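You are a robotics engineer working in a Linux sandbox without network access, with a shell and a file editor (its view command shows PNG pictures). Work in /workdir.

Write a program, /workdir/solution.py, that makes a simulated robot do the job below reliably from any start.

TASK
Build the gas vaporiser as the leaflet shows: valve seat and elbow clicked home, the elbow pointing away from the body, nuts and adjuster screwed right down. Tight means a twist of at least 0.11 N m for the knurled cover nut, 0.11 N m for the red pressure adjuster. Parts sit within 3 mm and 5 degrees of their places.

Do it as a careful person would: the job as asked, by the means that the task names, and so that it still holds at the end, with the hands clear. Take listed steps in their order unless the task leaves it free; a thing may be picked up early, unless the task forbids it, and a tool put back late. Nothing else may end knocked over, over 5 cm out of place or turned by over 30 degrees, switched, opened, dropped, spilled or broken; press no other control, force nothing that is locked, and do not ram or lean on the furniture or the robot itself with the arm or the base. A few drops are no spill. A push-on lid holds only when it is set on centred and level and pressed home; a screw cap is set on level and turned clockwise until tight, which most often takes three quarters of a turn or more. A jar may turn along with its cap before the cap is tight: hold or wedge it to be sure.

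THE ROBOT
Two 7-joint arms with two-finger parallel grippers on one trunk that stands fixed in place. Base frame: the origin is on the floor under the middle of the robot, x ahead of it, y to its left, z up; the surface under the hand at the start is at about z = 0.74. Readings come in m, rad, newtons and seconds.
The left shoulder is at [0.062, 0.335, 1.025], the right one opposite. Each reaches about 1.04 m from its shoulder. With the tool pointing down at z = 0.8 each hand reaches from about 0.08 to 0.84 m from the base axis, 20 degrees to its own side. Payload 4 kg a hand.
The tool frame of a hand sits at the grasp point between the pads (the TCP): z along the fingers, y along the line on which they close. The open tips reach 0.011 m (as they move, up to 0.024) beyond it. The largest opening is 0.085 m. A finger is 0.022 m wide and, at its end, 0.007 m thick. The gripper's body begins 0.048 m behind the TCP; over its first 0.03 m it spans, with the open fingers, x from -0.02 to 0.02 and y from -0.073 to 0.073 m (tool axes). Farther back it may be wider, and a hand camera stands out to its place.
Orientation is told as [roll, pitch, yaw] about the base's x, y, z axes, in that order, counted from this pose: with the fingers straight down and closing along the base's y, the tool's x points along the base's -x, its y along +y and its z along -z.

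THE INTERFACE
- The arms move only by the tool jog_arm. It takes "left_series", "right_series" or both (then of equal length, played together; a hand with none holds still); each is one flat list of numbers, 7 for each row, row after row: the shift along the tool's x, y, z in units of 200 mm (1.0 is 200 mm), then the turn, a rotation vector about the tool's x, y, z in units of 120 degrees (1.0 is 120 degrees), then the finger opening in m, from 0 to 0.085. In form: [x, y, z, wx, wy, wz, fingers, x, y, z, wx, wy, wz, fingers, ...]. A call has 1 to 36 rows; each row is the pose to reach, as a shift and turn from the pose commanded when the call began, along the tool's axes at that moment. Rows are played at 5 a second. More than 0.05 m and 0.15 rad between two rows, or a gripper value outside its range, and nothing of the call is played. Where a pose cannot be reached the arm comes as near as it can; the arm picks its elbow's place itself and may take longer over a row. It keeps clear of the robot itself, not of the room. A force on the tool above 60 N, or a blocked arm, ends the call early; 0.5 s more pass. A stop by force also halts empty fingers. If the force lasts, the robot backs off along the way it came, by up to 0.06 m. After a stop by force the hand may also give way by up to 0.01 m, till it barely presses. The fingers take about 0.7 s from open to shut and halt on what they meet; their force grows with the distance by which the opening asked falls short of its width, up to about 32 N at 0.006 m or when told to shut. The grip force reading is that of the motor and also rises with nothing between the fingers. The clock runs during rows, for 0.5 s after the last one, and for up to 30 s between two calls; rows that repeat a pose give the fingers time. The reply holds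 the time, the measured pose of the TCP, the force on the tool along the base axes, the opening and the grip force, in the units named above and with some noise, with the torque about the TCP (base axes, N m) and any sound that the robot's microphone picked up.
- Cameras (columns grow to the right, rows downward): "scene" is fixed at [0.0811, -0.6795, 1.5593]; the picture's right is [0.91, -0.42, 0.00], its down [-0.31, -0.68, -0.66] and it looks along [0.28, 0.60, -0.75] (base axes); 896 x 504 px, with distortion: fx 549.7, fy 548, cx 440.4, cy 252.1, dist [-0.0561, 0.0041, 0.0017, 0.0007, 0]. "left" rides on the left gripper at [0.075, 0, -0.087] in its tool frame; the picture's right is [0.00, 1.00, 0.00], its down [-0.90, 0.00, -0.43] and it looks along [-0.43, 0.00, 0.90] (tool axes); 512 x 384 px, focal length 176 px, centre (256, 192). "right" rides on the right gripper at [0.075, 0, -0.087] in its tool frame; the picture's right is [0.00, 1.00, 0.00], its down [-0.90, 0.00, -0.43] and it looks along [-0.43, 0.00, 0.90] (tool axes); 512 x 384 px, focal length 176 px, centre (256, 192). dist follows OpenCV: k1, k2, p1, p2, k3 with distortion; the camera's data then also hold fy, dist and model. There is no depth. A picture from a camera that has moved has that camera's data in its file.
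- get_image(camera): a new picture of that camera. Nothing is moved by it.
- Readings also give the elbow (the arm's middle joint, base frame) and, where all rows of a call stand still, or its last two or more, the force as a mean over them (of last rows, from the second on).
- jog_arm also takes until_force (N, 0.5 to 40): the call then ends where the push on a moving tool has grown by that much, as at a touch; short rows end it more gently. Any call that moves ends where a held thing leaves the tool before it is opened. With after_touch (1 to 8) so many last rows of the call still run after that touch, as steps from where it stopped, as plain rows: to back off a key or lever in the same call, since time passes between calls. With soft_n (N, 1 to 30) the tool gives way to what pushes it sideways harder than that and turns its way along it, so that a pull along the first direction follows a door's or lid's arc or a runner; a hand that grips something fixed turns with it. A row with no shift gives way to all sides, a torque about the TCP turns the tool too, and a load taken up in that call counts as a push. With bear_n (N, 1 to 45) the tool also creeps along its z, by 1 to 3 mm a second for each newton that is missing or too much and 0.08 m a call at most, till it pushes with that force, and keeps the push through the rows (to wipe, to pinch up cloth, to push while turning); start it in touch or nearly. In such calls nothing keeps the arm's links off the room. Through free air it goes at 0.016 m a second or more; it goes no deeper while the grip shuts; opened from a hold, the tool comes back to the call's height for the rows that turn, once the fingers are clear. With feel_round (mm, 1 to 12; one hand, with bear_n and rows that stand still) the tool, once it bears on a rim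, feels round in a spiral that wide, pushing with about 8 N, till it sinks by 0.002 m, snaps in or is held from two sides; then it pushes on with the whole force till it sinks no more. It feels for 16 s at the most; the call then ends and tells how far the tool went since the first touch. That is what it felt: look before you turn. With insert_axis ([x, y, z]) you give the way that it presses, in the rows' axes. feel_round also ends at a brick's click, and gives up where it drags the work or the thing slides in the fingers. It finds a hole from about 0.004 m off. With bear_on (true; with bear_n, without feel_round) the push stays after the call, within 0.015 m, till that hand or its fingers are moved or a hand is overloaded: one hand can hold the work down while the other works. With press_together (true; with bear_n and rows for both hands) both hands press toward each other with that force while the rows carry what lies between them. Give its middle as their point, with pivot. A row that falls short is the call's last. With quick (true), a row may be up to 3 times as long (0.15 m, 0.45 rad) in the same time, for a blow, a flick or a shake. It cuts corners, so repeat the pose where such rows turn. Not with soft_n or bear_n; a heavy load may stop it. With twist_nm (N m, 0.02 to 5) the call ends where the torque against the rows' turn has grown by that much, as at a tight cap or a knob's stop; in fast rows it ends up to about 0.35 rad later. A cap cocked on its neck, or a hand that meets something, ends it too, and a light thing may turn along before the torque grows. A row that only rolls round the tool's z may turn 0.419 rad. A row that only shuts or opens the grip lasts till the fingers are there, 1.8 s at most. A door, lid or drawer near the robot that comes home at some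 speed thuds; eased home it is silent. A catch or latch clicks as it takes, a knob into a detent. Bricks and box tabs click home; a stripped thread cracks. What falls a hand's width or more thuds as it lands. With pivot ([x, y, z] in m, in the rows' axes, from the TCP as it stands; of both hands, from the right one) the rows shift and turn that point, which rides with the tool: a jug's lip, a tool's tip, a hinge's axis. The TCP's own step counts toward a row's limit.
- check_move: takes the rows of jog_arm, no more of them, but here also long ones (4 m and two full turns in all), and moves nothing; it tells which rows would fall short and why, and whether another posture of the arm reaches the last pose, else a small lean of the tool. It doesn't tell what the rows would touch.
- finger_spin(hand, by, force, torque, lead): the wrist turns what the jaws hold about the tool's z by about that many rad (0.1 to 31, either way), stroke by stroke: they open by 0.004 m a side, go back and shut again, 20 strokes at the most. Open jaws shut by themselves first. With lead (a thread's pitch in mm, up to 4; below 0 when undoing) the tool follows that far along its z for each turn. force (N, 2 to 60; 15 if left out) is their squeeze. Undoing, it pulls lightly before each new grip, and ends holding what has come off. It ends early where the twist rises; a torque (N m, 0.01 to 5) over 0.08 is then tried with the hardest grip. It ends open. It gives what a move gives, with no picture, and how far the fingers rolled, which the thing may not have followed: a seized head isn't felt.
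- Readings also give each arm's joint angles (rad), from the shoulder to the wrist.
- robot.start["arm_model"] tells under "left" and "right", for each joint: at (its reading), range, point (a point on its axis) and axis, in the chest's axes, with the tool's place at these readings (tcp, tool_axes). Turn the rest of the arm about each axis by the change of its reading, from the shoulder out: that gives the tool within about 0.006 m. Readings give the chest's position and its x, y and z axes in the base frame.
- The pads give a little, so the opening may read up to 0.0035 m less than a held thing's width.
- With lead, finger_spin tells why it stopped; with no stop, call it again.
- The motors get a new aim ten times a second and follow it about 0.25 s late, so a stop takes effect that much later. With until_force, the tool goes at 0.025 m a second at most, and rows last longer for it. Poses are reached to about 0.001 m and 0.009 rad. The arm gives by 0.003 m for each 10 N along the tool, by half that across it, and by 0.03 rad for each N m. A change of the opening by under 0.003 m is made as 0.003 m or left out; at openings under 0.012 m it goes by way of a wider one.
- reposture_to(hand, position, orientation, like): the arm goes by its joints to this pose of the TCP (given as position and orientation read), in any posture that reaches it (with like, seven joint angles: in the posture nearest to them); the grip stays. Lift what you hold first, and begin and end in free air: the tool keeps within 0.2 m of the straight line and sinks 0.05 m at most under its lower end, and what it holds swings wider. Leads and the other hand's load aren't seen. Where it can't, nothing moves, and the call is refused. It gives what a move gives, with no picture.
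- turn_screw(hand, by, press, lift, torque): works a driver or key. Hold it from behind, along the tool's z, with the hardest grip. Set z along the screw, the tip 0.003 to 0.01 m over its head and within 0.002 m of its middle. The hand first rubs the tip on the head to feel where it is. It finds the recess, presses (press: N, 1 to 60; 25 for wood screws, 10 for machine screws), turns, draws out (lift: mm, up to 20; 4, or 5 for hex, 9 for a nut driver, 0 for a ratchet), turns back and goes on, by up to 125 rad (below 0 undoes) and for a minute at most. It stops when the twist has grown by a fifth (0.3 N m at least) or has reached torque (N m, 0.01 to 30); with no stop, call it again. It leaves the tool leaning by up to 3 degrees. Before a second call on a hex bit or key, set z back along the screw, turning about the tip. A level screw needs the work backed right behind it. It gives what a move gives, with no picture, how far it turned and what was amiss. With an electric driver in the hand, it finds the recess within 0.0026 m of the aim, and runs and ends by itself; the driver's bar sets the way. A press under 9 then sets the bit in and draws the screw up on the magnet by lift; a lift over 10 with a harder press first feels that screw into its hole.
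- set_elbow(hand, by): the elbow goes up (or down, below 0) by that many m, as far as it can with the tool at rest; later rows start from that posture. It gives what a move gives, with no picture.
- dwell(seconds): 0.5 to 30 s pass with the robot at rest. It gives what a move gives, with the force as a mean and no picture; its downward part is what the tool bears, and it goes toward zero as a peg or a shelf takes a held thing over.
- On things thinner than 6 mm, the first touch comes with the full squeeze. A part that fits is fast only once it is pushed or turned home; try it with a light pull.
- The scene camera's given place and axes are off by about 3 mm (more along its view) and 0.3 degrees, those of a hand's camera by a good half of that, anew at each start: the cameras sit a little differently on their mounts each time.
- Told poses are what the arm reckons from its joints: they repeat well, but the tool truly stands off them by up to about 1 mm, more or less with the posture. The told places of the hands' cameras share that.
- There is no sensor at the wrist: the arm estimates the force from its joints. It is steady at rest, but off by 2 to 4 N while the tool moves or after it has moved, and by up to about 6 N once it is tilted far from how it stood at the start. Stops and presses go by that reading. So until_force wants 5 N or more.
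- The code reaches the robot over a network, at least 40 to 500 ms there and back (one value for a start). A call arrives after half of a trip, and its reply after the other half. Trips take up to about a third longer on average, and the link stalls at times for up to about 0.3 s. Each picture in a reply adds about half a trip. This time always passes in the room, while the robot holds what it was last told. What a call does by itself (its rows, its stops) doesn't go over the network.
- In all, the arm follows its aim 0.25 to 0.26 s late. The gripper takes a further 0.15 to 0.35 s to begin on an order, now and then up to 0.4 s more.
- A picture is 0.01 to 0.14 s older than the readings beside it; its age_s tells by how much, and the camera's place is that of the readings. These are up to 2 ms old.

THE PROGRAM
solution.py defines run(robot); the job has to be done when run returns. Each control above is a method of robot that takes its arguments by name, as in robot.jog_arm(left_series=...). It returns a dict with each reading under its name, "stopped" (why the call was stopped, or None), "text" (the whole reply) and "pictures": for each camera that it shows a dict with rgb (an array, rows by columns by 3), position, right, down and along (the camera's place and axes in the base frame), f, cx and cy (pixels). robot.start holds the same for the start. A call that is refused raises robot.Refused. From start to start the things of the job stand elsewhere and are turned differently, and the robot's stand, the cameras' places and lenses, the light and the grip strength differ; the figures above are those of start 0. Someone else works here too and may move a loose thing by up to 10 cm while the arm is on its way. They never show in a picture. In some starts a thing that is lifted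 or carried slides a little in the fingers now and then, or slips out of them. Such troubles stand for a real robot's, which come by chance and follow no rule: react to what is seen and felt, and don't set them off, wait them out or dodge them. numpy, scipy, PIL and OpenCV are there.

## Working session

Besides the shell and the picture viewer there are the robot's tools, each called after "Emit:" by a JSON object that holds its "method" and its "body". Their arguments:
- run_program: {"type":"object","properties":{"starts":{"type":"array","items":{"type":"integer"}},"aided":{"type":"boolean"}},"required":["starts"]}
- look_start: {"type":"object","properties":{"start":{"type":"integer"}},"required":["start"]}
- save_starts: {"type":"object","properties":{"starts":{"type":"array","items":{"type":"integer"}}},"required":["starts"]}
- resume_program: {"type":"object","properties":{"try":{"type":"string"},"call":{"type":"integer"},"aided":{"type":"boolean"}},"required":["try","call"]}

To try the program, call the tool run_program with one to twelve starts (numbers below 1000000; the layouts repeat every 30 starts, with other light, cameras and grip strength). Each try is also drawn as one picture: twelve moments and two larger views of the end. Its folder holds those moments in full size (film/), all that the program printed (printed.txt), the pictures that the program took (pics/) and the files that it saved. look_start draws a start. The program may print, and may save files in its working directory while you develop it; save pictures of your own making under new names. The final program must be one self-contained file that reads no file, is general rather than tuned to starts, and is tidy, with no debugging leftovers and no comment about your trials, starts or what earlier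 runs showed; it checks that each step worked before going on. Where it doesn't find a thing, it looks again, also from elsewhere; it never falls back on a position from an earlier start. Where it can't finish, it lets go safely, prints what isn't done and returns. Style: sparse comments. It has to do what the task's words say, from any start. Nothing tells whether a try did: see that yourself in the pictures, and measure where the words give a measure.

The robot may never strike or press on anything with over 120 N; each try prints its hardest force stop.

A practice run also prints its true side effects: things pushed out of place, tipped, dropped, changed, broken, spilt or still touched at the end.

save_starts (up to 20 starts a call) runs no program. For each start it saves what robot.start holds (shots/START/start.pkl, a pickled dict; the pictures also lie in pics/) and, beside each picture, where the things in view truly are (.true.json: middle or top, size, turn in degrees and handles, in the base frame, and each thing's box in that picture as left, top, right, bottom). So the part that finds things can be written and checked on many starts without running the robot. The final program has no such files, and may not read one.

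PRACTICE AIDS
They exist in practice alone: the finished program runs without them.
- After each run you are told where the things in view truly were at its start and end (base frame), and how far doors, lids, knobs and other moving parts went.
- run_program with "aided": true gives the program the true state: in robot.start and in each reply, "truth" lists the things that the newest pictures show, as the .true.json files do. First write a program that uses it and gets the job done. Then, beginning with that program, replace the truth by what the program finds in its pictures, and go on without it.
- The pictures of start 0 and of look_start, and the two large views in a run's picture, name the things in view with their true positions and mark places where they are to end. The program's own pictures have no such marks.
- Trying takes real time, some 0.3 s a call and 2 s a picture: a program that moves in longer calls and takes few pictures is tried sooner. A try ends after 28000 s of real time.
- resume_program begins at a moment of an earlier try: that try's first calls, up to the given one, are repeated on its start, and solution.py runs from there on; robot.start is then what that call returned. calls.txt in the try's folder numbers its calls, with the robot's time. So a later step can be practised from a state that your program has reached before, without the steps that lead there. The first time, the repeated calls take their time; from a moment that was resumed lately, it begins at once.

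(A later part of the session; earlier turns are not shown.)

```bash
cd /workdir; cat src/b_view.py
```

```text
# ---------------------------------------------------------------- pictures and model fitting

class View:
    """A hand camera's picture, with the tool's pose and opening at that moment."""

    def __init__(self, picture, width, mount):
        self.rgb = picture['rgb']
        self.f = picture['f']
        self.centre = np.array([picture['cx'], picture['cy']]) - 0.5
        axes = np.array([picture['right'], picture['down'], picture['along']]).T
        self.told = Pose(picture['position'], Rotation.from_matrix(axes).as_matrix())
        self.tool, self.width, self.mount = self.told @ Pose(CAMERA_AT, CAMERA_AXES).inv(), width, mount
        self.image = cv2.GaussianBlur(self.rgb.astype(np.float32), (0, 0), 0.6)
        self.level = float(np.median(self.image[:200].mean(2)))
        self.held = ()

    @property
    def camera(self):
        return self.told @ Pose(self.mount[:3], rot(self.mount[3:]))

    def project(self, P):
        q = self.camera.inv() @ P
        return q[..., :2] / np.maximum(q[..., 2:], 1e-3) * self.f + self.centre

    def cast(self, uv, z=TABLE):
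        """Where the lines of sight of pixels meet a height."""
        camera = self.camera
        ray = (uv - self.centre) / self.f @ camera.R[:, :2].T + camera.R[:, 2]
        return camera.p + ray * (z - camera.p[2]) / np.minimum(ray[..., 2:], -0.05)

    def sample(self, uv, mode=cv2.INTER_LINEAR):
        uv = np.asarray(uv, np.float32)
        if uv.ndim == 2:
            return self.sample(uv[None], mode)[0]
        return cv2.remap(self.image, uv[..., 0], uv[..., 1], mode, borderMode=cv2.BORDER_REPLICATE)

    def sees(self, P):
        """Which points lie in the picture and are not behind the gripper or what it holds."""
        uv = self.project(P)
        ok = np.all((uv > 4) & (uv < np.array(self.rgb.shape[1::-1]) - 5), axis=-1)
        ray = self.tool.inv() @ P - CAMERA_AT
        tip, half = tip_reach(self.width), self.width / 2
        for x in (0.013, 0.0, -0.012):
            t = (x - CAMERA_AT[0]) / np.minimum(ray[..., 0], -1e-6)
            y, rise = np.abs(t * ray[..., 1]), tip + 0.002 - (CAMERA_AT[2] + t * ray[..., 2])
            finger = (y > half - 0.001) & (y < half + 0.011 + 1.1 * rise)
            ok &= ~((t < 1) & (rise > 0) & (finger | (rise > tip + 0.03)))
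        for sphere in self.held:
            to = sphere[:3] - CAMERA_AT
            ok &= norm(np.cross(ray, to), axis=-1) > (sphere[3] + 0.003) * norm(ray, axis=-1)
        return ok

    def outline(self, shape, pose):
        """Visible edge points of a posed shape: in the room, in the picture, and their normals."""
        P, T = shape(pose.inv() @ self.camera.p)
        P, T = pose @ P, T @ pose.R.T
        ok = self.sees(P)
        P, T = P[ok], T[ok]
        uv = self.project(P)
        t = self.project(P + 1e-4 * T) - uv
        return P, uv, np.c_[t[:, 1], -t[:, 0]] / np.maximum(norm(t, axis=1), 1e-9)[:, None]

    def edges(self, uv, n, reach):
        """Offset along each normal to the likeliest edge, and that edge's contrast."""
        t = np.arange(-reach - 1, reach + 1.01, 0.5)
        profile = self.sample(uv[:, None] + n[:, None] * t[:, None], mode=cv2.INTER_CUBIC)
        g = norm(profile[:, 2:] - profile[:, :-2], axis=2) / self.level
        peaks = (g[:, 1:-1] >= g[:, 2:]) & (g[:, 1:-1] > g[:, :-2])
        score = peaks * np.sqrt(g[:, 1:-1]) * np.exp(-0.5 * (t[2:-2] / reach) ** 2)
        i, k = score.argmax(1) + 1, np.arange(len(uv))
        a, b, c = g[k, i - 1], g[k, i], g[k, i + 1]
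        return t[i + 1] + 0.25 * (a - c) / np.minimum(a - 2 * b + c, -1e-6), b * (score.max(1) > 0)

    def edge_score(self, uv, n):
        """Mean contrast across the given edge points (last but one axis), less that along them."""
        def step(d):
            return norm(self.sample(uv + 0.8 * d) - self.sample(uv - 0.8 * d), axis=-1) / self.level
        across, along = step(n), step(n[..., ::-1] * [1, -1])
        return (np.tanh(across / 0.25) - np.tanh(along / 0.25)).mean(-1)


def fit(views, shape, pose, sigma, reaches=(3, 3, 2, 1.5, 1.5), mount_sigma=None):
    """Moves a pose till the shape's edges lie on those of the pictures.

    sigma holds the prior spread of the shift and the turn along the pose's own axes (0: fixed).
    With mount_sigma the camera's place on the hand is refined too.
    Returns the pose and, from 0 to 1, how well the edges agree."""
    spread = np.r_[sigma, np.zeros(6) if mount_sigma is None else mount_sigma]
    free = spread > 0
    start, moved, score = pose, np.zeros(12), 0.0
    moved[6:] = views[0].mount
    for reach in reaches:
        rows, offsets, contrasts = [], [], []
        for view in views:
            P, uv, n = view.outline(shape, pose)
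            if len(P) < 4:
                continue
            offset, contrast = view.edges(uv, n, reach)
            camera = view.camera
            q = camera.inv() @ P
            gq = np.c_[n, -(n * q[:, :2]).sum(1) / q[:, 2]] * view.f / q[:, 2:]
            g = gq @ camera.R.T @ start.R
            rows.append(np.c_[g, np.cross((P - pose.p) @ start.R, g), -gq, -np.cross(q, gq)])
            offsets.append(offset)
            contrasts.append(contrast)
        if not rows:
            return pose, 0.0
        J, r, contrast = np.vstack(rows)[:, free], np.concatenate(offsets), np.concatenate(contrasts)
        prior = (0.6 / spread[free]) ** 2
        step = np.zeros(free.sum())
        for scale in reach * np.array([1, 0.5, 0.3, 0.25, 0.25]):
            w = np.clip(contrast / 0.04 - 1, 0, 1) / (1 + ((r - J @ step) / scale) ** 2)
            step = np.linalg.solve(J.T @ (J * w[:, None]) + np.diag(prior), J.T @ (w * r) - prior * moved[free])
        moved[free] += step
        pose = start @ Pose(moved[:3], rot(moved[3:6]))
        views[0].mount[:] = moved[6:]
        score = float(np.mean(np.tanh(contrast / 0.12) * np.exp(-0.5 * (r - J @ step) ** 2)))
    return pose, score


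def search(view, shape, pose, radius, turns=(0.0,)):
    """The best match of the shape among level shifts within the radius and the given turns."""
    pitch = 0.8 * norm(pose.p - view.camera.p) / view.f
    k = np.arange(-int(radius / pitch), int(radius / pitch) + 1) * pitch
    shifts = np.array([(x, y, 0) for x in k for y in k if np.hypot(x, y) <= radius])
    best, best_score = pose, -1.0
    for turn in turns:
        turned = Pose(pose.p, rz(turn) @ pose.R)
        P, uv, n = view.outline(shape, turned)
        if len(P) < 8:
            continue
        scores = view.edge_score(view.project(P + shifts[:, None]), n)
        if scores.max() > best_score:
            best, best_score = turned.shifted(shifts[scores.argmax()]), float(scores.max())
    return best, best_score


# Colours as they differ from the table's: log red/green, log green/blue, log brightness.
PALETTE = {'white': (-0.22, -0.25, 0.65), 'grey': (-0.2, -0.24, -0.1), 'dark': (-0.2, -0.3, -0.8),
           'brass': (-0.03, 0.28, -0.1), 'glint': (-0.13, 0.05, 0.6), 'bronze': (0.21, 0.13, -0.4),
           'red': (0.7, -0.1, -0.4), 'green': (-0.7, 0.1, 0.0), 'blue': (-0.55, -0.7, -1.0)}
SHADOW_TINT = (0.04, 0.1)


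class Patches:
    """Splits a picture into bare table and the patches that differ from it."""

    def __init__(self, view):
        self.view = view
        rows, columns = np.indices(view.rgb.shape[:2])
        self.spot = view.cast(np.dstack([columns, rows]))
        far = norm(self.spot - view.camera.p, axis=2) / (view.camera.p[2] - TABLE)
        self.seen = view.sees(self.spot) & (far < 2.2)
        red, green, blue = np.log(cv2.GaussianBlur(view.image, (0, 0), 0.7) + 6).transpose(2, 0, 1)
        tint = np.dstack([red - green, green - blue, green])
        wood = self.seen & (far < 1.5) & (self.spot[..., 0] > 0.3) & (np.abs(self.spot[..., 1]) < 0.65)
        if wood.sum() < 2000:
            wood = self.seen
        table = np.array([0.28, 0.4, np.median(green)])
        for within in (0.22, 0.1):
            like = wood & (norm(tint[..., :2] - table[:2], axis=2) < within)
            table = np.median(tint[like], axis=0) if like.any() else table
        tint -= table
        self.colour = np.argmin([norm((tint - c) * (1, 1, 0.25), axis=2) for c in PALETTE.values()], axis=0)
        around = cv2.medianBlur(np.uint8(np.clip(green * 40, 0, 255)), 51) / 40
        shade = np.maximum(-tint[..., 2:], 0)
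        off = np.minimum(norm(tint[..., :2], axis=2), norm(tint[..., :2] - shade * SHADOW_TINT, axis=2))
        odd = (off > 0.1 + 0.02 * shade[..., 0]) | (green - around > 0.3)
        self.odd = ndimage.binary_opening(ndimage.binary_closing(odd), np.ones((3, 3))) & self.seen
        self.bare = self.seen & ~self.odd
        nearby = cv2.medianBlur(np.uint8(np.clip(tint * 100 + 128, 0, 255)), 71) / 100 - 1.28
        self.sharp = (norm((tint - nearby)[..., :2], axis=2) > 0.12) | (green - around > 0.3)

    def has(self, names):
        return np.isin(self.colour, [list(PALETTE).index(name) for name in names.split()]) & self.odd

    def split(self, mask):
        """For each connected patch: its pixels, its area on the table and whether all of it is in view."""
        labels, _ = ndimage.label(ndimage.binary_opening(mask, np.ones((4, 4))))
        cut = set(labels[ndimage.binary_dilation(~self.seen)])
        for label in np.flatnonzero(np.bincount(labels.ravel())[1:] > 25) + 1:
            rows, columns = np.nonzero(labels == label)
            area = cv2.contourArea(hull(self.spot[rows, columns, :2]))
            yield (rows, columns), area, label not in cut

    def share(self, mask, P):
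        """The share of the visible points that fall on the mask; None if few are visible."""
        ok = self.view.sees(P)
        u, v = np.round(self.view.project(P[ok])).astype(int).T
        return float(mask[v, u].mean()) if ok.sum() > 0.7 * len(P) else None


def hull(points):
    return cv2.convexHull(np.float32(points))


def middle(outline):
    m = cv2.moments(outline)
    return np.array([m['m10'], m['m01']]) / max(m['m00'], 1e-9)


def overlap(a, b):
    common = cv2.intersectConvexConvex(a, b)[0]
    return common / max(cv2.contourArea(a) + cv2.contourArea(b) - common, 1e-9)


# Edge pieces, in mm; a shape is a function from the eye's place to points and tangents.

def ring(x, y, z, r, a0=0.0, a1=2 * np.pi, gap=2.0):
    n = max(6, int(r * (a1 - a0) / gap))
    a = a0 + (np.arange(n) + 0.5) / n * (a1 - a0)
    return np.c_[x + r * np.cos(a), y + r * np.sin(a), np.full(n, z)], np.c_[-np.sin(a), np.cos(a), 0 * a]


def line(a, b, gap=2.0):
    a, b = np.array(a, float), np.array(b, float)
    n = max(2, int(norm(b - a) / gap))
    return a + (np.arange(n)[:, None] + 0.5) / n * (b - a), np.tile(unit(b - a), (n, 1))


def join(pieces):
    return np.vstack([p for p, _ in pieces]) * MM, np.vstack([t for _, t in pieces])


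def posed(shape, offset):
    def moved(eye):
        P, T = shape(offset.inv() @ eye)
        return offset @ P, T @ offset.R.T
    return moved


class Solid:
    """A shape made of round rods (end, end, radius), with further circles (middle, axis, radius) on it."""

    def __init__(self, rods, circles=(), bore=0.0, gap=1.5):
        self.rods = [(np.array(a, float), np.array(b, float), r) for a, b, r in rods]
        self.bore, self.gap = bore, gap
        self.circles = [self.circle(np.array(c, float), np.array(axis, float), r) for c, axis, r in circles]

    def circle(self, middle, axis, r):
        u = unit(np.cross(axis, EY))
        frame = np.array([u, np.cross(axis, u), axis])
        P, T = ring(0, 0, 0, r, gap=min(self.gap, r / 4))
        return P @ frame + middle, T @ frame

    def hits(self, P, eye, shrink=0.0):
        """Which lines from the points to the eye pass through the solid."""
        ray, hit = eye - P, np.zeros(len(P), bool)
        for a, b, r in self.rods:
            axis = unit(b - a)
            along, rate = (P - a) @ axis, ray @ axis + 1e-9
            ends = np.sort([(shrink - along) / rate, (norm(b - a) - shrink - along) / rate], axis=0)
            o, d = P - a - along[:, None] * axis, ray - rate[:, None] * axis
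            dd = (d * d).sum(1) + 1e-9
            mid = -(o * d).sum(1) / dd
            half = mid ** 2 - ((o * o).sum(1) - (r - shrink) ** 2) / dd
            root = np.sqrt(np.maximum(half, 0))
            enters, leaves = np.maximum(np.maximum(mid - root, ends[0]), 0), np.minimum(mid + root, ends[1])
            widest = np.maximum(*(norm(o + t[:, None] * d, axis=1) for t in (enters, leaves)))
            hit |= (half > 0) & (leaves > enters) & (widest > self.bore + shrink)
        return hit

    def __call__(self, eye):
        eye, pieces = eye / MM, list(self.circles)
        for a, b, r in self.rods:
            axis = unit(b - a)
            d = eye - a - (eye - a) @ axis * axis
            if norm(d) > r + 15:
                c = r / norm(d)
                for side in (-1, 1):
                    e = r * (c * unit(d) + side * np.sqrt(1 - c * c) * np.cross(axis, unit(d)))
                    pieces.append(line(a + e, b + e, self.gap))
        P, T = join(pieces)
        seen = ~self.hits(P / MM, eye, 0.3)
        return P[seen], T[seen]
```

```bash
cd /workdir; cat src/c_parts.py
```

```text
# ---------------------------------------------------------------- the parts (mm; origin under the middle)

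STUDS = [(46, 46), (-46, -46), (-46, 46), (46, -46)]
FILTER_AT, SEAT_AT, SPIGOT_AT = (14, 28), (-26, 0), (82, 0)
RIM, LEDGE, SOCKET, FLOOR, STUD_TOP, LUG, SPIGOT_TOP = 44, 39, 17, 8, 57, 24, 38
COVER_FOOT, EAR = 41.5, 8.3
LEAFLET_WIDTH, LEAFLET_HEIGHT, LEAFLET_LEAN = 0.42, 0.27, 0.5


def seen_past(eye, pieces, z, r, inside):
    """Keeps the points whose line of sight crosses height z inside (or outside) radius r."""
    kept = []
    for P, T in pieces:
        t = np.clip((z - P[:, 2:]) / (eye[2] / MM - P[:, 2:]), 0, 1)
        ok = (norm((P + t * (eye / MM - P))[:, :2], axis=1) < r) == inside
        kept.append((P[ok], T[ok]))
    return kept


def body_shape(stage, nuts=()):
    """Edges of the body while it is 'empty', 'open' or 'covered', with nuts on some of its studs."""
    def shape(eye):
        x = SPIGOT_AT[0]
        outlet = [ring(x, 0, SPIGOT_TOP, 5), ring(x, 0, SPIGOT_TOP, 7.2), ring(x, 0, LUG, 14, -1.6, 1.6)]
        outlet += [line((62, y, LUG - 1), (78, y, LUG - 1)) for y in (-13, 13)]
        pieces = seen_past(eye, outlet, RIM + 6 * (stage == 'covered'), 59, False)
        if stage == 'covered':
            return join(pieces + cover_plate(eye, COVER_FOOT, nuts))
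        pieces += [ring(0, 0, RIM, 58, heading(s) + 0.16, heading(s) + 1.41, 3) for s in STUDS]
        pieces += [ring(*s, RIM, 9, heading(s) - 2, heading(s) + 2) for s in STUDS]
        if stage == 'empty':
            inner = [ring(0, 0, LEDGE, 46, gap=3)]
            inner += seen_past(eye, [ring(*FILTER_AT, SOCKET, 12), ring(*SEAT_AT, SOCKET, 10.8)], LEDGE, 45, True)
            pieces += seen_past(eye, inner, RIM, 52, True)
        return join(pieces)
    return shape


def body_bulk(stage):
    """The body as upright cylinders (x, y, radius, height)."""
    bulk = [(x, y, 6, RIM) for x, y, _ in ring(0, 0, 0, 52, gap=8)[0]]
    bulk += [(*s, r, h) for s in STUDS for r, h in ((9.5, RIM), (3, STUD_TOP))]
    bulk += [(x, y, 7.5, 32) for x in (-62, -72, -82) for y in (-14, 14)]
    bulk += [(*SPIGOT_AT, 7.5, SPIGOT_TOP), (*SPIGOT_AT, 14, LUG), (66, 0, 14, LUG), (0, 64, 9, 32), (0, 76, 5, 30)]
    if stage == 'empty':
        posts = [(x, y, 3.5, 36) for x in (-5, 0, 5) for y in (-9.5, 9.5)]
        return bulk + posts + [(0, 0, 50, FLOOR), (*FILTER_AT, 12, SOCKET), (*SEAT_AT, 11, SOCKET)]
    if stage == 'open':
        return bulk + [(0, 0, 52, 42), (0, 0, 8.5, 56)]
    ribs = [(*(r * flat(a)[:2]), 4, h) for a in rad([0, 90, 180, 270]) for r, h in ((27, 68), (35, 62), (43, 56))]
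    return bulk + ribs + [(0, 0, 58, 50), (0, 0, 22.5, 91)] + [(*s, 9.5, 50) for s in STUDS]


def cover_plate(eye, z, nuts=()):
    plate = [ring(0, 0, z + EAR, 57.5, heading(s) + 0.17, heading(s) + 1.4, 3) for s in STUDS]
    plate += [ring(*s, z + EAR + 12.8, 9.8) if s in nuts else ring(*s, z + EAR, 9.1, heading(s) - 2, heading(s) + 2)
              for s in STUDS]
    return seen_past(eye, seen_past(eye, plate, z + 49, 23, False), z + 28, 23, False)


def cover_shape(eye):
    holes = seen_past(eye, [ring(*s, EAR, 3.05) for s in STUDS], 49, 23, False)
    return join(cover_plate(eye, 0) + holes + [ring(0, 0, 49, 7.5), ring(0, 0, 49, 21.5, gap=4)])


def diaphragm_shape(eye):
    return join([ring(0, 0, 2, 52, gap=3), ring(0, 0, 3.3, 29.9, gap=3)])


def rocker_shape(eye):
    corners = [(-27.5, -5.9, 10), (27.5, -5.9, 10), (27.5, 5.9, 10), (-27.5, 5.9, 10)]
    pieces = [line(corners[i - 1], corners[i], 1.5) for i in range(4)]
    return join(pieces + [ring(-20.6, 0, 10, 4.35, gap=0.8)])


def turned(*steps, rings=(), rods=(), circles=(), bore=0.0):
    """A lathe-turned solid from its steps (foot, top, radius) and further rings (height, radius)."""
    rings = [(z, r) for z0, z1, r in steps for z in (z0, z1)] + list(rings)
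    return Solid([((0, 0, z0), (0, 0, z1), r) for z0, z1, r in steps] + list(rods),
                 [((0, 0, z), EZ, r) for z, r in rings] + list(circles), bore)


class Kind:
    """A sort of part: its edges, colours and size, and where the fingers take it (width, height of their tips).

    period is the turn after which it looks the same (None: round). It may be found upright or on its
    side; each posture is the part's pose over the spot on the table under its middle."""

    def __init__(self, name, shape, colours, radius, height, width, tips, period=None, rim=None, necked=False):
        self.name, self.shape, self.colours, self.period, self.rim = name, shape, colours, period, rim
        self.radius, self.height, self.width, self.tips = np.array([radius, height, width, tips]) * MM
        self.necked, self.flip = necked, Pose((0, 0, self.height), rot(np.pi * EX))
        self.turns = rad(np.arange(0, 360, period or 15))
        self.postures = [('upright', Pose((0, 0, 0)))]
        if isinstance(shape, Solid):
            for side in (1, -1) if period else (1,):
                R = rot(rad(9) * EY * bool(period)) @ rot(side * np.pi / 2 * EX)
                self.postures.append(('lying', Pose(self.width / 2 * EZ - self.height / 2 * R[:, 2], R)))


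BRASS = 'brass glint white'
BARB_AT, BARB_TIP = 21.7, 36
FILTER = Kind('filter', turned((0, 23, 7.8), rings=[(2.4, 7.8), (20.6, 7.8)]), 'dark bronze grey', 8, 23, 16, 14)
SEAT = Kind('valve seat', turned((0, 7, 6), (7, 15.6, 7.8), rings=[(16, 2.15), (0, 2.15)]), BRASS,
            8, 16, 16, 9, necked=True)
ROCKER = Kind('rocker', rocker_shape, BRASS, 28, 11, 12, 2.5, period=360)
DIAPHRAGM = Kind('diaphragm', diaphragm_shape, 'red', 52, 17, 17, 6, rim=(2, 52))
SPRING = Kind('spring', turned((1.7, 28.2, 12.3), rings=[(1.7, 9.2), (28.2, 9.2)], bore=9.2), 'blue',
              13, 30, 26, 14)
NYLON = Kind('spring seat', turned((0, 6, 8.5), (6, 13.2, 13.5)), 'white grey', 13.5, 14, 27, 7, necked=True)
COVER = Kind('cover', cover_shape, 'dark grey', 75, 49, 44, 30, period=90, rim=(EAR, 57.5))
NUT = Kind('nut', turned((0, 3.3, 7.5), (3.3, 12.8, 9.65), rings=[(13, 2.95), (0, 2.95)]), BRASS,
           10, 13, 20, 4, necked=True)
ADJUSTER = Kind('adjuster', turned((0, 9, 7), (9, 21.3, 12.6)), 'red', 13, 22, 26, 11.5, necked=True)
ELBOW = Kind('elbow', turned((0, 28.5, 12.9), rings=[(0, 9.3), (32, 9)],
                             rods=[((0, 0, BARB_AT), (BARB_TIP, 0, BARB_AT), 6.1)],
                             circles=[((x, 0, BARB_AT), EX, r)
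                                      for x, r in ((18.5, 6.4), (24.7, 6.4), (31, 6.4), (BARB_TIP, 4.8))]),
             'green', 37, 32, 26, 14, period=360)
KINDS = [FILTER, SEAT, ROCKER, DIAPHRAGM, SPRING, NYLON, COVER, NUT, ADJUSTER, ELBOW]


class Step:
    """A part's place in the body (mm): the heights of its foot where it enters, where it comes to rest and
    when it is home. sides holds the fingers to one line; shift moves them along the part."""

    def __init__(self, kind, at, entry, rest, home=None, yaw=0.0, sides=False, shift=0.0, lead=None):
        self.kind, self.at, self.yaw, self.shift, self.lead = kind, at, yaw, shift * MM, lead
        self.entry, self.rest, self.home = entry * MM, rest * MM, (home or rest) * MM
        self.turns = [0.0] if sides else kind.turns
        self.clicks = home is not None and lead is None

    def place(self, z, turn=0.0):
        return Pose((self.at[0] * MM, self.at[1] * MM, z), rz(self.yaw + turn))


STEPS = [Step(FILTER, FILTER_AT, SOCKET, 10, yaw=heading(FILTER_AT), sides=True, shift=-4),
         Step(SEAT, SEAT_AT, SOCKET, 12, 11, sides=True),
         Step(ROCKER, (-4.7, 0), 35, 27.7, shift=-13.5),
         Step(DIAPHRAGM, (0, 0), RIM, LEDGE),
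         Step(SPRING, (0, 0), 56, 42),
         Step(NYLON, (0, 0), 73, 66),
         Step(COVER, (0, 0), STUD_TOP, COVER_FOOT),
         *[Step(NUT, stud, STUD_TOP, 56, 50, lead=1.0) for stud in STUDS],
         Step(ADJUSTER, (0, 0), 91, 87, 81, lead=1.5),
         Step(ELBOW, SPIGOT_AT, SPIGOT_TOP, 25.5, LUG)]
```

```bash
cd /workdir; cat src/d_arm.py
```

```text
# ---------------------------------------------------------------- one arm

def hand_spheres(opening):
    """The gripper, its camera and the wrist as spheres (x, y, z, radius) in the tool's frame."""
    tip, half, knuckle = tip_reach(opening), opening / 2, 0.043 + 0.14 * opening
    finger = np.array([(-0.006, half + 0.004, tip - 0.005, 0.006), (0.006, half + 0.004, tip - 0.005, 0.006),
                       (0, half + 0.007, tip - 0.02, 0.012), (0, half + 0.017, tip - 0.04, 0.014),
                       (0, (half + 0.017 + knuckle) / 2, -0.04, 0.016), (0, knuckle, -0.062, 0.02)])
    rest = [(0, 0, -0.085, 0.042), (0.07, 0, -0.1, 0.024), (0.04, 0, -0.11, 0.03)]
    rest += [(0, 0, z, 0.052) for z in np.arange(-0.14, -0.33, -0.045)]
    return np.vstack([finger, finger * (1, -1, 1, 1), rest])


def leaning(pose):
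    return pose.R[2, 2] > -0.95


class Hold:
    """A part in the fingers: its pose in the tool's frame, and the tool's pose when it was taken."""

    def __init__(self, thing, tool, width):
        self.thing, self.kind, self.taken, self.width = thing, thing.kind, tool, width
        self.pose = tool.inv() @ thing.pose

    @property
    def spheres(self):
        kind = self.kind
        if kind.rim:
            P = [ring(0, 0, 7, r, gap=14)[0] for r in np.arange(kind.rim[1] - 8, 0, -14)]
            P = np.vstack(P + [(*s, 7) for s in STUDS if kind is COVER]) * MM
            return np.c_[self.pose @ P, np.full(len(P), 0.008)]
        return np.r_[self.pose @ (0, 0, kind.height / 2), np.hypot(kind.radius, kind.height / 2)][None]


class Arm:
    def __init__(self, job, name):
        self.job, self.robot, self.name = job, job.robot, name
        self.side = 1 if name == 'left' else -1
        start = job.reading
        chest = Pose(start['chest position'], np.transpose(start['chest axes']))
        self.shoulder = chest @ start['arm_model'][name]['point'][1]
        self.parking = Pose((0.35, self.side * 0.48, 1.0), down(self.side * np.pi / 2))
        self.mount, self.offsets, self.hold = np.zeros(6), [np.zeros(3)], None
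        self.aim, self.opening = self.tool, min(0.085, self.width)

    def read(self, what):
        return np.array(self.job.reading[f'{self.name}_{what}'])

    @property
    def tool(self):
        """The measured pose, in the frame in which the camera's places are told."""
        R = Rotation.from_euler('xyz', self.read('orientation')).as_matrix() @ TOOL_DOWN
        return Pose(self.read('position') + np.median(self.offsets[-25:], axis=0), R)

    @property
    def width(self):
        return float(self.read('width'))

    @property
    def contorted(self):
        q = self.read('joint angles')
        return q[5] < 0.3 or max(abs(q[2]), abs(q[4])) > 1.3

    def bearing(self, p):
        return heading(np.asarray(p)[:2] - self.shoulder[:2])

    def stretch(self, pose):
        return norm(pose @ WRIST_AT - self.shoulder)

    def winding(self, pose):
        """The wrist's roll, counted from the middle of its range."""
        return wrap(yaw_of(pose.R) - self.bearing(pose @ WRIST_AT) - np.pi)

    def elbows(self, pose):
        """The elbow at its highest, and as far to the left as a leaning hand may take it."""
        stretch, fingers = self.stretch(pose), pose.R[:, 2]
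        out = unit(pose @ WRIST_AT - self.shoulder)
        left = unit(np.cross(EZ, out))
        up = np.cross(out, left)
        along = (stretch ** 2 + UPPER_ARM ** 2 - FOREARM ** 2) / (2 * stretch)
        swivel = min(np.pi / 2, np.arctan2(-fingers @ left, -fingers @ up) + 0.5)
        return [self.shoulder + along * out + np.sqrt(UPPER_ARM ** 2 - along ** 2) * side
                for side in (up, np.cos(swivel) * up + np.sin(swivel) * left)]

    def keeps_off_wall(self, pose):
        wrist = pose @ WRIST_AT
        return not leaning(pose) or (max(self.elbows(pose)[1][1], wrist[1] + 0.1) < WALL and wrist[0] < 0.72)

    def reaches(self, pose):
        if not 0.262 < self.stretch(pose) < 0.715 or abs(self.winding(pose)) > rad(152):
            return False
        bend = np.arccos(unit(pose @ WRIST_AT - self.elbows(pose)[0]) @ pose.R[:, 2])
        return not leaning(pose) or (0.45 < bend < 1.9 and self.keeps_off_wall(pose))

    def spheres(self, poses, opening=None):
        local = hand_spheres(self.opening if opening is None else opening)
        if self.hold:
            local = np.vstack([hand_spheres(self.hold.width), self.hold.spheres])
        return np.array([pose @ local[:, :3] for pose in poses]), local[:, 3]

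    def look(self):
        view = View(self.robot.get_image(camera=self.name)['pictures'][self.name], self.width, self.mount)
        self.offsets.append(view.tool.p - self.read('position'))
        if self.hold:
            view.held = self.hold.spheres
        return view

    def series(self, poses):
        rows = [self.aim.inv() @ pose for pose in poses]
        values = [v for row in rows for v in (*(row.p / 0.2), *(rotvec(row.R) / rad(120)), self.opening)]
        return {self.name + '_series': [float(v) for v in values]}

    def call(self, control, **arguments):
        """Runs a control that moves the arm; returns why it stopped, if it did."""
        try:
            self.job.reading = reply = control(**arguments)
        except self.robot.Refused as refusal:
            raise Setback(f'the {self.name} arm refused a move: {refusal}') from refusal
        self.job.clicks += bool(re.search('heard:.*(snap|click)', reply['text']))
        return reply['stopped']

    def play(self, poses, opening=None, **options):
        """Plays poses as rows; returns why the call stopped, if it did."""
        self.opening = self.opening if opening is None else float(np.clip(opening, 0, 0.085))
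        stopped = self.call(self.robot.jog_arm, **self.series(poses), **options)
        self.aim = self.tool if stopped or 'bear_n' in options else poses[-1]
        if self.hold and (self.width < self.hold.width / 2 or 'left the tool' in (stopped or '')):
            raise Dropped(f'the {self.hold.kind.name} slipped out of the fingers')
        return stopped

    def steps(self, a, b, step=0.04, turn=0.13):
        """Poses from a to b; the yaw goes the way round that the wrist allows."""
        yaws = [self.bearing(x @ WRIST_AT) + np.pi + self.winding(x) for x in (a, b)]
        if abs(wrap(yaws[1] - yaws[0])) < 0.3:
            yaws[1] = yaws[0] + wrap(yaws[1] - yaws[0])
        lean = rz(-yaws[0]) @ a.R
        change = rotvec(rz(-yaws[1]) @ b.R @ lean.T)
        n = int(max(norm(b.p - a.p) / step, np.hypot(yaws[1] - yaws[0], norm(change)) / turn)) + 1
        return [Pose(a.p + k * (b.p - a.p), rz(yaws[0] + k * (yaws[1] - yaws[0])) @ rot(k * change) @ lean)
                for k in np.arange(1, n + 1) / n]

    def path(self, poses, step=0.04, turn=0.13):
        return [pose for a, b in zip(poses, poses[1:]) for pose in self.steps(a, b, step, turn)]

    def can_follow(self, targets):
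        poses = self.path([self.aim, *targets], 0.25, 0.5)
        try:
            return 'every row is in reach' in self.robot.check_move(**self.series(poses))['text']
        except self.robot.Refused:
            return False

    def move(self, *targets, opening=None, step=0.04, **options):
        poses = self.path([self.aim, *targets], step)
        while poses:
            limit = 0.7 if any(map(leaning, poses[:36])) else 2.9
            far_round = [norm(rotvec(self.aim.R.T @ pose.R)) > limit for pose in poses[:36]]
            n = far_round.index(True) if any(far_round) else len(far_round)
            stopped = self.play(poses[:n], opening, **options)
            if self.read('elbow')[1] > WALL - 0.06:
                self.call(self.robot.set_elbow, hand=self.name, by=0.12)
            if stopped:
                return stopped
            poses = poses[n:]
        return None

    def resync(self):
        """In free air the commanded pose is the measured one, give or take the joints' friction."""
        shift, turn = self.tool.p - self.aim.p, rotvec(self.tool.R @ self.aim.R.T)
        far = norm(shift) > 0.002 or norm(turn) > 0.014
        share = 1.0 if far else 0.3
        self.aim = Pose(self.aim.p + share * shift, rot(share * turn) @ self.aim.R)
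        return far

    def go(self, *targets, **options):
        """A move through free air that has to arrive."""
        for _ in range(3):
            stopped = self.move(*targets, **options)
            if stopped:
                raise Setback(f'the {self.name} arm was stopped: {stopped}')
            if not self.resync():
                return
            targets = targets[-1:]
        if norm(self.tool.p - targets[-1].p) > 0.005 or norm(rotvec(self.tool.R.T @ targets[-1].R)) > 0.05:
            raise Setback(f'the {self.name} arm does not reach its pose')

    def rise(self, by):
        self.go(self.aim.shifted(by * EZ), step=0.02)

    def feel(self, goal, force=7, step=0.005):
        """Moves slowly towards a pose; returns whether it touched something first."""
        return self.move(goal, step=step, until_force=force) is not None

    def bear(self, force, **options):
        self.play([self.aim] * 8, bear_n=force, **options)

    def ease(self):
        """Takes the push off the tool."""
        push = self.read('contact_force')[2]
        if push > 5:
            self.play([self.aim.shifted(0.0003 * (push - 3) * EZ)] * 2)
        self.aim = self.tool

    def grip(self, opening):
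        self.play([self.aim], opening)

    def release(self, by):
        self.hold = None
        self.grip(self.width + by)

    def settle(self, goal, point, tolerance=0.00025):
        """Comes down to a pose till a point of the tool is sideways exactly where it would be there."""
        want, aim = goal @ point, goal
        for attempt in range(5):
            above = aim.shifted(0.004 * EZ)
            if self.move(above, above, aim):
                raise Setback(f'the {self.name} arm was stopped on its way down')
            error = want - self.tool @ point
            if norm(error[:2]) < tolerance * (1 + 0.25 * attempt):
                break
            aim = aim.shifted(error * (0.9 if attempt == 0 else 0.6))

    def spin(self, by, torque, lead):
        """Turns what is between the jaws clockwise; returns how far, and whether the twist was reached."""
        self.hold = None
        stopped = self.call(self.robot.finger_spin, hand=self.name, by=by, force=20, torque=torque, lead=lead)
        self.aim, self.opening = self.tool, self.width
        if self.width < 0.012:
            raise Setback('there is nothing between the jaws to turn')
        rolled = re.search(r'fingers rolled: (-?[\d.]+)', self.job.reading['text'])
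        return float(rolled.group(1)) if rolled else 0.0, 'twist' in (stopped or '')

    def repose(self, pose):
        """Goes by the joints to a pose high over the table, into the posture with the elbow up."""
        like = [-self.side * self.bearing(pose @ WRIST_AT), 0.5, 0.0, 1.7, 0.0, 0.95, -self.side * self.winding(pose)]
        angles = Rotation.from_matrix(pose.R @ TOOL_DOWN).as_euler('xyz')
        self.call(self.robot.reposture_to, hand=self.name, position=pose.p.tolist(), orientation=angles.tolist(),
                  like=[float(v) for v in like])
        self.aim = pose
        self.resync()
```

```bash
cd /workdir; cat src/e_bench.py
```

```text
# ---------------------------------------------------------------- what is on the bench

class Thing:
    """A loose part as one picture showed it."""

    def __init__(self, kind, posture, spot, offset, score, view):
        self.kind, self.posture, self.score, self.view = kind, posture, score, view
        self.p, self.pose = spot.p, spot @ offset
        self.quality = score / norm(spot.p - view.camera.p)
        self.original = self

    def carried(self, carry):
        """The same part as it would lie after a move."""
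        other = copy.copy(self)
        other.p, other.pose = carry @ self.p, carry @ self.pose
        return other

    def flip(self):
        self.posture, self.pose = 'upside down', self.pose @ self.kind.flip

    @property
    def handle(self):
        """The rod by which the part can be held however it lies: its middle, axis and length."""
        kind, pose = self.kind, self.pose
        if kind is ROCKER:
            return pose @ (-0.0135, 0, 0.005), pose.R[:, 0], 0.022
        foot = kind.tips if kind.rim else 0.0
        return pose @ (0, 0, (foot + kind.height) / 2), pose.R[:, 2], kind.height - foot

    @property
    def cylinders(self):
        kind = self.kind
        if self.posture == 'astray':
            return [(*self.p[:2], kind.radius, self.handle[0][2] - TABLE + kind.height / 2)]
        if kind is COVER:
            return [(*self.p[:2], kind.radius, 0.015), (*self.p[:2], 0.04, 0.025), (*self.p[:2], 0.023, kind.height)]
        if kind is ROCKER:
            return [(*(self.pose @ (x, 0, 0))[:2], 0.013, kind.height) for x in (-0.017, 0, 0.017)]
        if kind is ELBOW:
            return [(*(self.pose @ (x, 0, z))[:2], 0.017, kind.height) for x, z in ((0, 0.016), (0.022, 0.021))]
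        if self.posture == 'lying':
            return [(*self.p[:2], np.hypot(kind.radius, kind.height / 2), kind.width)]
        return [(*self.p[:2], kind.radius, kind.height)]


def shows_pad(view, rocker):
    pad, bar = view.sample(view.project(rocker @ np.array([(-0.0206, 0, 0.01), (-0.01, 0, 0.01)]))).sum(1)
    return pad < 0.7 * bar


def match(view, patch, kind, posture, offset):
    """Fits one posture of a part to a patch's outline; returns a Thing or None."""
    shape = posed(kind.shape, offset)
    period = 360 if posture == 'lying' else kind.period
    centre = middle(patch)
    start = at_height(view.cast(centre, TABLE + min(kind.height, kind.width) / 2), TABLE)

    def outline(pose):
        return hull(view.project(pose @ shape(pose.inv() @ view.camera.p)[0]))

    guesses = []
    for yaw in rad(np.arange(0, period, 10)) if period else [0.0]:
        pose = Pose(start, rz(yaw))
        pose = pose.shifted(view.cast(centre) - view.cast(middle(outline(pose))))
        guesses.append((overlap(outline(pose), patch), yaw, pose))
    guesses.sort(key=lambda guess: -guess[0])
    distinct = guesses[:1]
    for guess in guesses:
        if guess[0] > 0.8 * guesses[0][0] and all(abs(wrap(guess[1] - other[1])) > rad(35) for other in distinct):
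            distinct.append(guess)
    best = None
    for cover, _, guess in distinct[:6]:
        if cover < 0.45:
            continue
        turns = rad(np.arange(-15, 16, 3)) if period else (0.0,)
        for radius in (0.001, 0.003 + 0.12 * kind.radius):
            pose, _ = search(view, shape, guess, radius, turns)
            pose, score = fit([view], shape, pose, [3e-3, 3e-3, 0, 0, 0, 0.1 * bool(period)], (2, 1.5, 1.5))
            score *= overlap(outline(pose), patch) * (1 if kind is not ROCKER or shows_pad(view, pose) else 0.3)
            if best is None or score > best.score:
                best = Thing(kind, posture, pose, offset, score, view)
    return best


def match_round(view, pixels, shape, rim, period):
    """Finds a large round thing, which may be partly out of view, by its rim (height, radius) and then its turn."""
    edge = join([ring(0, 0, *rim, gap=4)])
    centre = view.cast(np.mean(pixels, axis=1)[::-1], TABLE + rim[0] * MM)
    pose, _ = search(view, lambda eye: edge, Pose(at_height(centre, TABLE)), 0.035)
    pose, _ = search(view, shape, pose, 0.002, rad(np.arange(0, period or 1, 2.5)))
    pose, score = fit([view], shape, pose, [3e-3, 3e-3, 0, 0, 0, 0.05 * bool(period)])
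    return pose, score * view.sees(pose @ shape(pose.inv() @ view.camera.p)[0]).mean()


def distance(points, cylinders):
    """From each point to each cylinder (x, y, radius, height) that stands on the table; below 0 inside."""
    c = np.array(cylinders)
    aside = norm(points[..., None, :2] - c[:, :2], axis=-1) - c[:, 2]
    above = points[..., None, 2] - TABLE - c[:, 3]
    return np.hypot(np.maximum(aside, 0), np.maximum(above, 0)) + np.minimum(np.maximum(aside, above), 0)


class Bench:
    """What is known of the table: the body, the loose parts and the leaflet."""

    def __init__(self):
        self.body, self.leaflet = None, None
        self.done, self.things, self.dropped, self.pictures = [], [], set(), []

    @property
    def stage(self):
        kinds = [step.kind for step in self.done]
        return 'covered' if COVER in kinds else 'open' if DIAPHRAGM in kinds else 'empty'

    @property
    def shape(self):
        return body_shape(self.stage, [step.at for step in self.done if step.kind is NUT])

    @property
    def wanted(self):
        return list(dict.fromkeys(step.kind for step in STEPS if step not in self.done))

    def behind_leaflet(self, P):
        if self.leaflet is None:
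            return np.zeros(P.shape[:-1], bool)
        x, y, _ = np.moveaxis(self.leaflet[0].inv() @ P, -1, 0)
        return (x > 0) & (np.abs(y) < self.leaflet[1])

    def body_mask(self, view):
        mask = np.zeros(view.rgb.shape[:2], np.uint8)
        for x, y, r, h in self.body_cylinders():
            P = np.vstack([ring(x, y, TABLE + z, r + 0.0015, gap=r / 4)[0] for z in (0, h)])
            if ((view.camera.inv() @ P)[:, 2] > 0.03).all():
                cv2.fillConvexPoly(mask, np.int32(hull(view.project(P))), 1)
        return mask > 0

    def identify(self, patches, pixels, area, whole):
        view, (rows, columns) = patches.view, pixels
        patch = hull(np.c_[columns, rows])
        found = []
        for kind in self.wanted:
            footprint = np.pi * kind.radius * (kind.radius if kind.period != 360 else kind.width / 2)
            if not 0.4 < area / footprint < 4.5 or patches.has(kind.colours)[pixels].mean() < 0.3:
                continue
            if kind.rim:
                pose, score = match_round(view, pixels, kind.shape, kind.rim, kind.period)
                if score > 0.45:
                    found.append((score, Thing(kind, 'upright', pose, Pose((0, 0, 0)), score, view)))
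                continue
            for posture, offset in kind.postures if whole else ():
                thing = match(view, patch, kind, posture, offset)
                if thing and thing.score > 0.2:
                    usual = posture == 'upright' or kind is ELBOW or kind in self.dropped
                    found.append((thing.score * (1 if usual else 0.7), thing))
        return max(found, key=lambda pair: pair[0])[1] if found else None

    def notice(self, patches):
        """Brings the list of loose parts up to date with a picture."""
        around = np.array([(x, y, 0.003) for x in (-0.004, 0, 0.004) for y in (-0.004, 0, 0.004)])
        self.things = [thing for thing in self.things if patches.share(~patches.bare, thing.p + around) != 0]
        loose = patches.odd & ~self.behind_leaflet(patches.spot) & ~self.body_mask(patches.view)
        unexplained = np.zeros_like(loose)
        for pixels, area, whole in patches.split(loose):
            new = self.identify(patches, pixels, area, whole)
            unexplained[pixels] = new is None or new.score < 0.35
            self.add(new)
        # A part may have run together with glare or with its neighbour.
        for mask in [patches.sharp] + [patches.has(colours) for colours in {kind.colours for kind in self.wanted}]:
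            for pixels, area, whole in patches.split(ndimage.binary_closing(mask) & unexplained):
                new = self.identify(patches, pixels, area, whole)
                if new and new.score > 0.35:
                    self.add(new)
                    unexplained[pixels] = False

    def add(self, new):
        same = [old for old in self.things if new and norm(old.p - new.p) < 0.016]
        if new and not any(norm(old.p - new.p) < 0.006 and old.quality > 1.2 * new.quality for old in same):
            self.things = [old for old in self.things if old not in same] + [new]

    def find_body(self, pictures):
        rim = (COVER_FOOT + EAR, 57.5) if self.stage == 'covered' else (RIM, 58)
        best, best_score = None, 0.4
        for patches in pictures:
            for pixels, area, _ in patches.split(patches.odd & ~self.behind_leaflet(patches.spot)):
                if 0.008 < area < 0.06:
                    pose, score = match_round(patches.view, pixels, self.shape, rim, 360)
                    if score > best_score and patches.view.sees(pose @ (np.r_[SPIGOT_AT, SPIGOT_TOP] * MM)):
                        best, best_score = pose, score
        return best

    def find_leaflet(self, pictures):
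        """The leaflet's foot is the nearest long straight edge with paper beyond it and table before it."""
        points = [np.zeros((0, 3))]
        for patches in pictures:
            paper = patches.has('white grey')
            for pixels, area, _ in patches.split(paper):
                P = patches.spot[pixels]
                P = P[patches.view.sees(P - 0.006 * EX) & (P[:, 0] > 0.5)]
                if area > 0.002 and len(P):
                    u, v = np.round(patches.view.project(P - 0.006 * EX)).astype(int).T
                    points.append(P[~paper[v, u] & (~patches.odd[v, u] | patches.has('brass bronze')[v, u])])
        P = np.unique(np.round(np.vstack(points) / 0.003), axis=0) * 0.003
        best, longest = None, 0.1
        for yaw in rad(np.arange(-40, 41)):
            x, y, _ = (P @ rz(yaw)).T
            for front in np.arange(0.4, 0.9, 0.003):
                on = np.sort(y[np.abs(x - front - 0.003) < 0.004])
                runs = np.split(on, np.flatnonzero(np.diff(on) > 0.04) + 1)
                on = max(runs, key=len)
                if len(on) and len(on) * 0.0015 > longest:
                    longest = len(on) * 0.0015
                    half = max(on[-1] - on[0], 2 * LEAFLET_WIDTH - (on[-1] - on[0])) / 2
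                    best = Pose(rz(yaw) @ (front, (on[0] + on[-1]) / 2, TABLE), rz(yaw)), half
        return best

    def likely_middles(self, pictures, kind, around):
        """Points in the room where several pictures show a part's colour and the body is not."""
        k = np.arange(-0.13, 0.13, 0.004)
        grid = np.stack(np.meshgrid(k + around[0], k + around[1], TABLE + np.arange(0.006, 0.08, 0.004)), -1)
        votes = np.zeros(grid.shape[:-1])
        for patches in pictures:
            colour = patches.has(kind.colours.split()[0]) + 0.5 * patches.has(kind.colours)
            colour = cv2.GaussianBlur(np.float32(colour), (0, 0), 400 * (kind.radius if kind.rim else kind.width / 2))
            u, v = np.moveaxis(patches.view.project(grid), -1, 0)
            votes += np.sqrt(ndimage.map_coordinates(colour, [v, u], order=1))
        peaks = (votes == ndimage.maximum_filter(votes, 5)) & (votes > 0.4 * len(pictures))
        points = grid[peaks][np.argsort(-votes[peaks])]
        return [p for p in points if self.has_room(kind, p)][:2 if kind.rim or kind is ELBOW else 6]

    def has_room(self, kind, p):
        """Whether a part's middle can be at a point without being in the body, or being another part."""
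        others = [thing for thing in self.things if thing.kind is not kind or thing.score > 0.6]
        gap = distance(p[None], self.body_cylinders() + [c for thing in others for c in thing.cylinders]).min()
        return not self.behind_leaflet(p) and (bool(kind.rim) or gap > 0.003)

    def find_stray(self, pictures, kind, around, place):
        """A part that may lie anyhow: on or against other things, or in its own place.

        Many attitudes are fitted at each likely point; then the best fits are jogged and fitted again."""
        views = [patches.view for patches in pictures]
        middle = EZ * (kind.rim[0] * MM if kind.rim else kind.height / 2)
        sigma = np.array([0.004 + 0.1 * kind.radius] * 3 + [0.3, 0.3, 0.4 * bool(kind.period)])

        def fitted(pose):
            pose, score = fit(views, kind.shape, pose, sigma, (12, 8, 6, 4, 2, 1.5) if kind.rim else (4, 3, 2, 1.5))
            inside = [pose @ (0.7 * kind.shape(pose.inv() @ view.camera.p)[0] + 0.3 * middle) for view in views]
            colour = np.mean([patches.share(patches.has(kind.colours), P) or 0 for patches, P in zip(pictures, inside)])
            centre = pose @ middle
            possible = centre[2] > TABLE + 0.002 and (norm(pose.p - place.p) < 0.006 or self.has_room(kind, centre))
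            return score * min(1, colour / 0.6) * possible, pose

        heights = np.linspace(1, -1, 40)[:40 if isinstance(kind.shape, Solid) else 9]
        attitudes = [rot(np.arccos(z) * flat(2.4 * i)) @ rz(turn) for i, z in enumerate(heights)
                     for turn in rad(np.arange(0, kind.period or 1, 45))]
        guesses = [Pose(p - R @ middle, R) for p in self.likely_middles(pictures, kind, around) for R in attitudes]
        fits, random = [fitted(pose) for pose in guesses + [place]], np.random.default_rng(0)
        for _ in range(8):
            fits = sorted(fits, key=lambda pair: -pair[0])[:5]
            for _, pose in fits * 3:
                shift, turn = (0.6 * sigma * random.normal(size=6)).reshape(2, 3)
                fits.append(fitted(pose @ pivoted(middle, rot(turn)).shifted(shift)))
        score, pose = max(fits, key=lambda pair: pair[0])
        spot = Pose(at_height(pose @ middle, TABLE))
        return Thing(kind, 'astray', spot, spot.inv() @ pose, score, views[0]) if score > 0.35 else None

    def body_cylinders(self):
        local = body_bulk(self.stage)
        for step in self.done:
            if not step.kind.rim:
                along = np.arange(-22, 23, 11) if step.kind is ROCKER else (0,)
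                local += [(step.at[0] + x, step.at[1], step.kind.width / MM / 2, (step.home + step.kind.height) / MM)
                          for x in along]
        local = np.array(local) * MM
        return list(np.c_[(self.body @ (local[:, :3] * (1, 1, 0)))[:, :2], local[:, 2:]])

    def free(self, p, radius, ignore=None):
        """Whether the table was seen bare all round a spot, and nothing has come there since."""
        P = np.vstack([ring(p[0], p[1], TABLE, r, gap=0.008)[0] for r in np.linspace(0.005, radius + 0.02, 4)])
        return (self.clearance(at_height(p, TABLE + 0.01)[None], np.array([radius]), ignore) > 0.03
                and any((patches.share(patches.bare, P) or 0) > 0.95 and patches.view.sees(P).all()
                        for patches in self.pictures))

    def clearance(self, centres, radii, ignore=None, body=True):
        """The least gap between some spheres and the things on the table."""
        cylinders = [c for thing in self.things if thing is not ignore for c in thing.cylinders]
        cylinders += self.body_cylinders() if body and self.body is not None else []
        gap = (distance(centres, cylinders) - radii[:, None]).min() if cylinders else 1.0
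        if self.leaflet is not None:
            x, y, z = np.moveaxis(self.leaflet[0].inv() @ centres, -1, 0)
            gaps = [(LEAFLET_LEAN * z - x) / np.hypot(1, LEAFLET_LEAN), np.abs(y) - self.leaflet[1], z - LEAFLET_HEIGHT]
            gap = min(gap, (np.max(gaps, axis=0) - radii).min())
        return float(gap)
```

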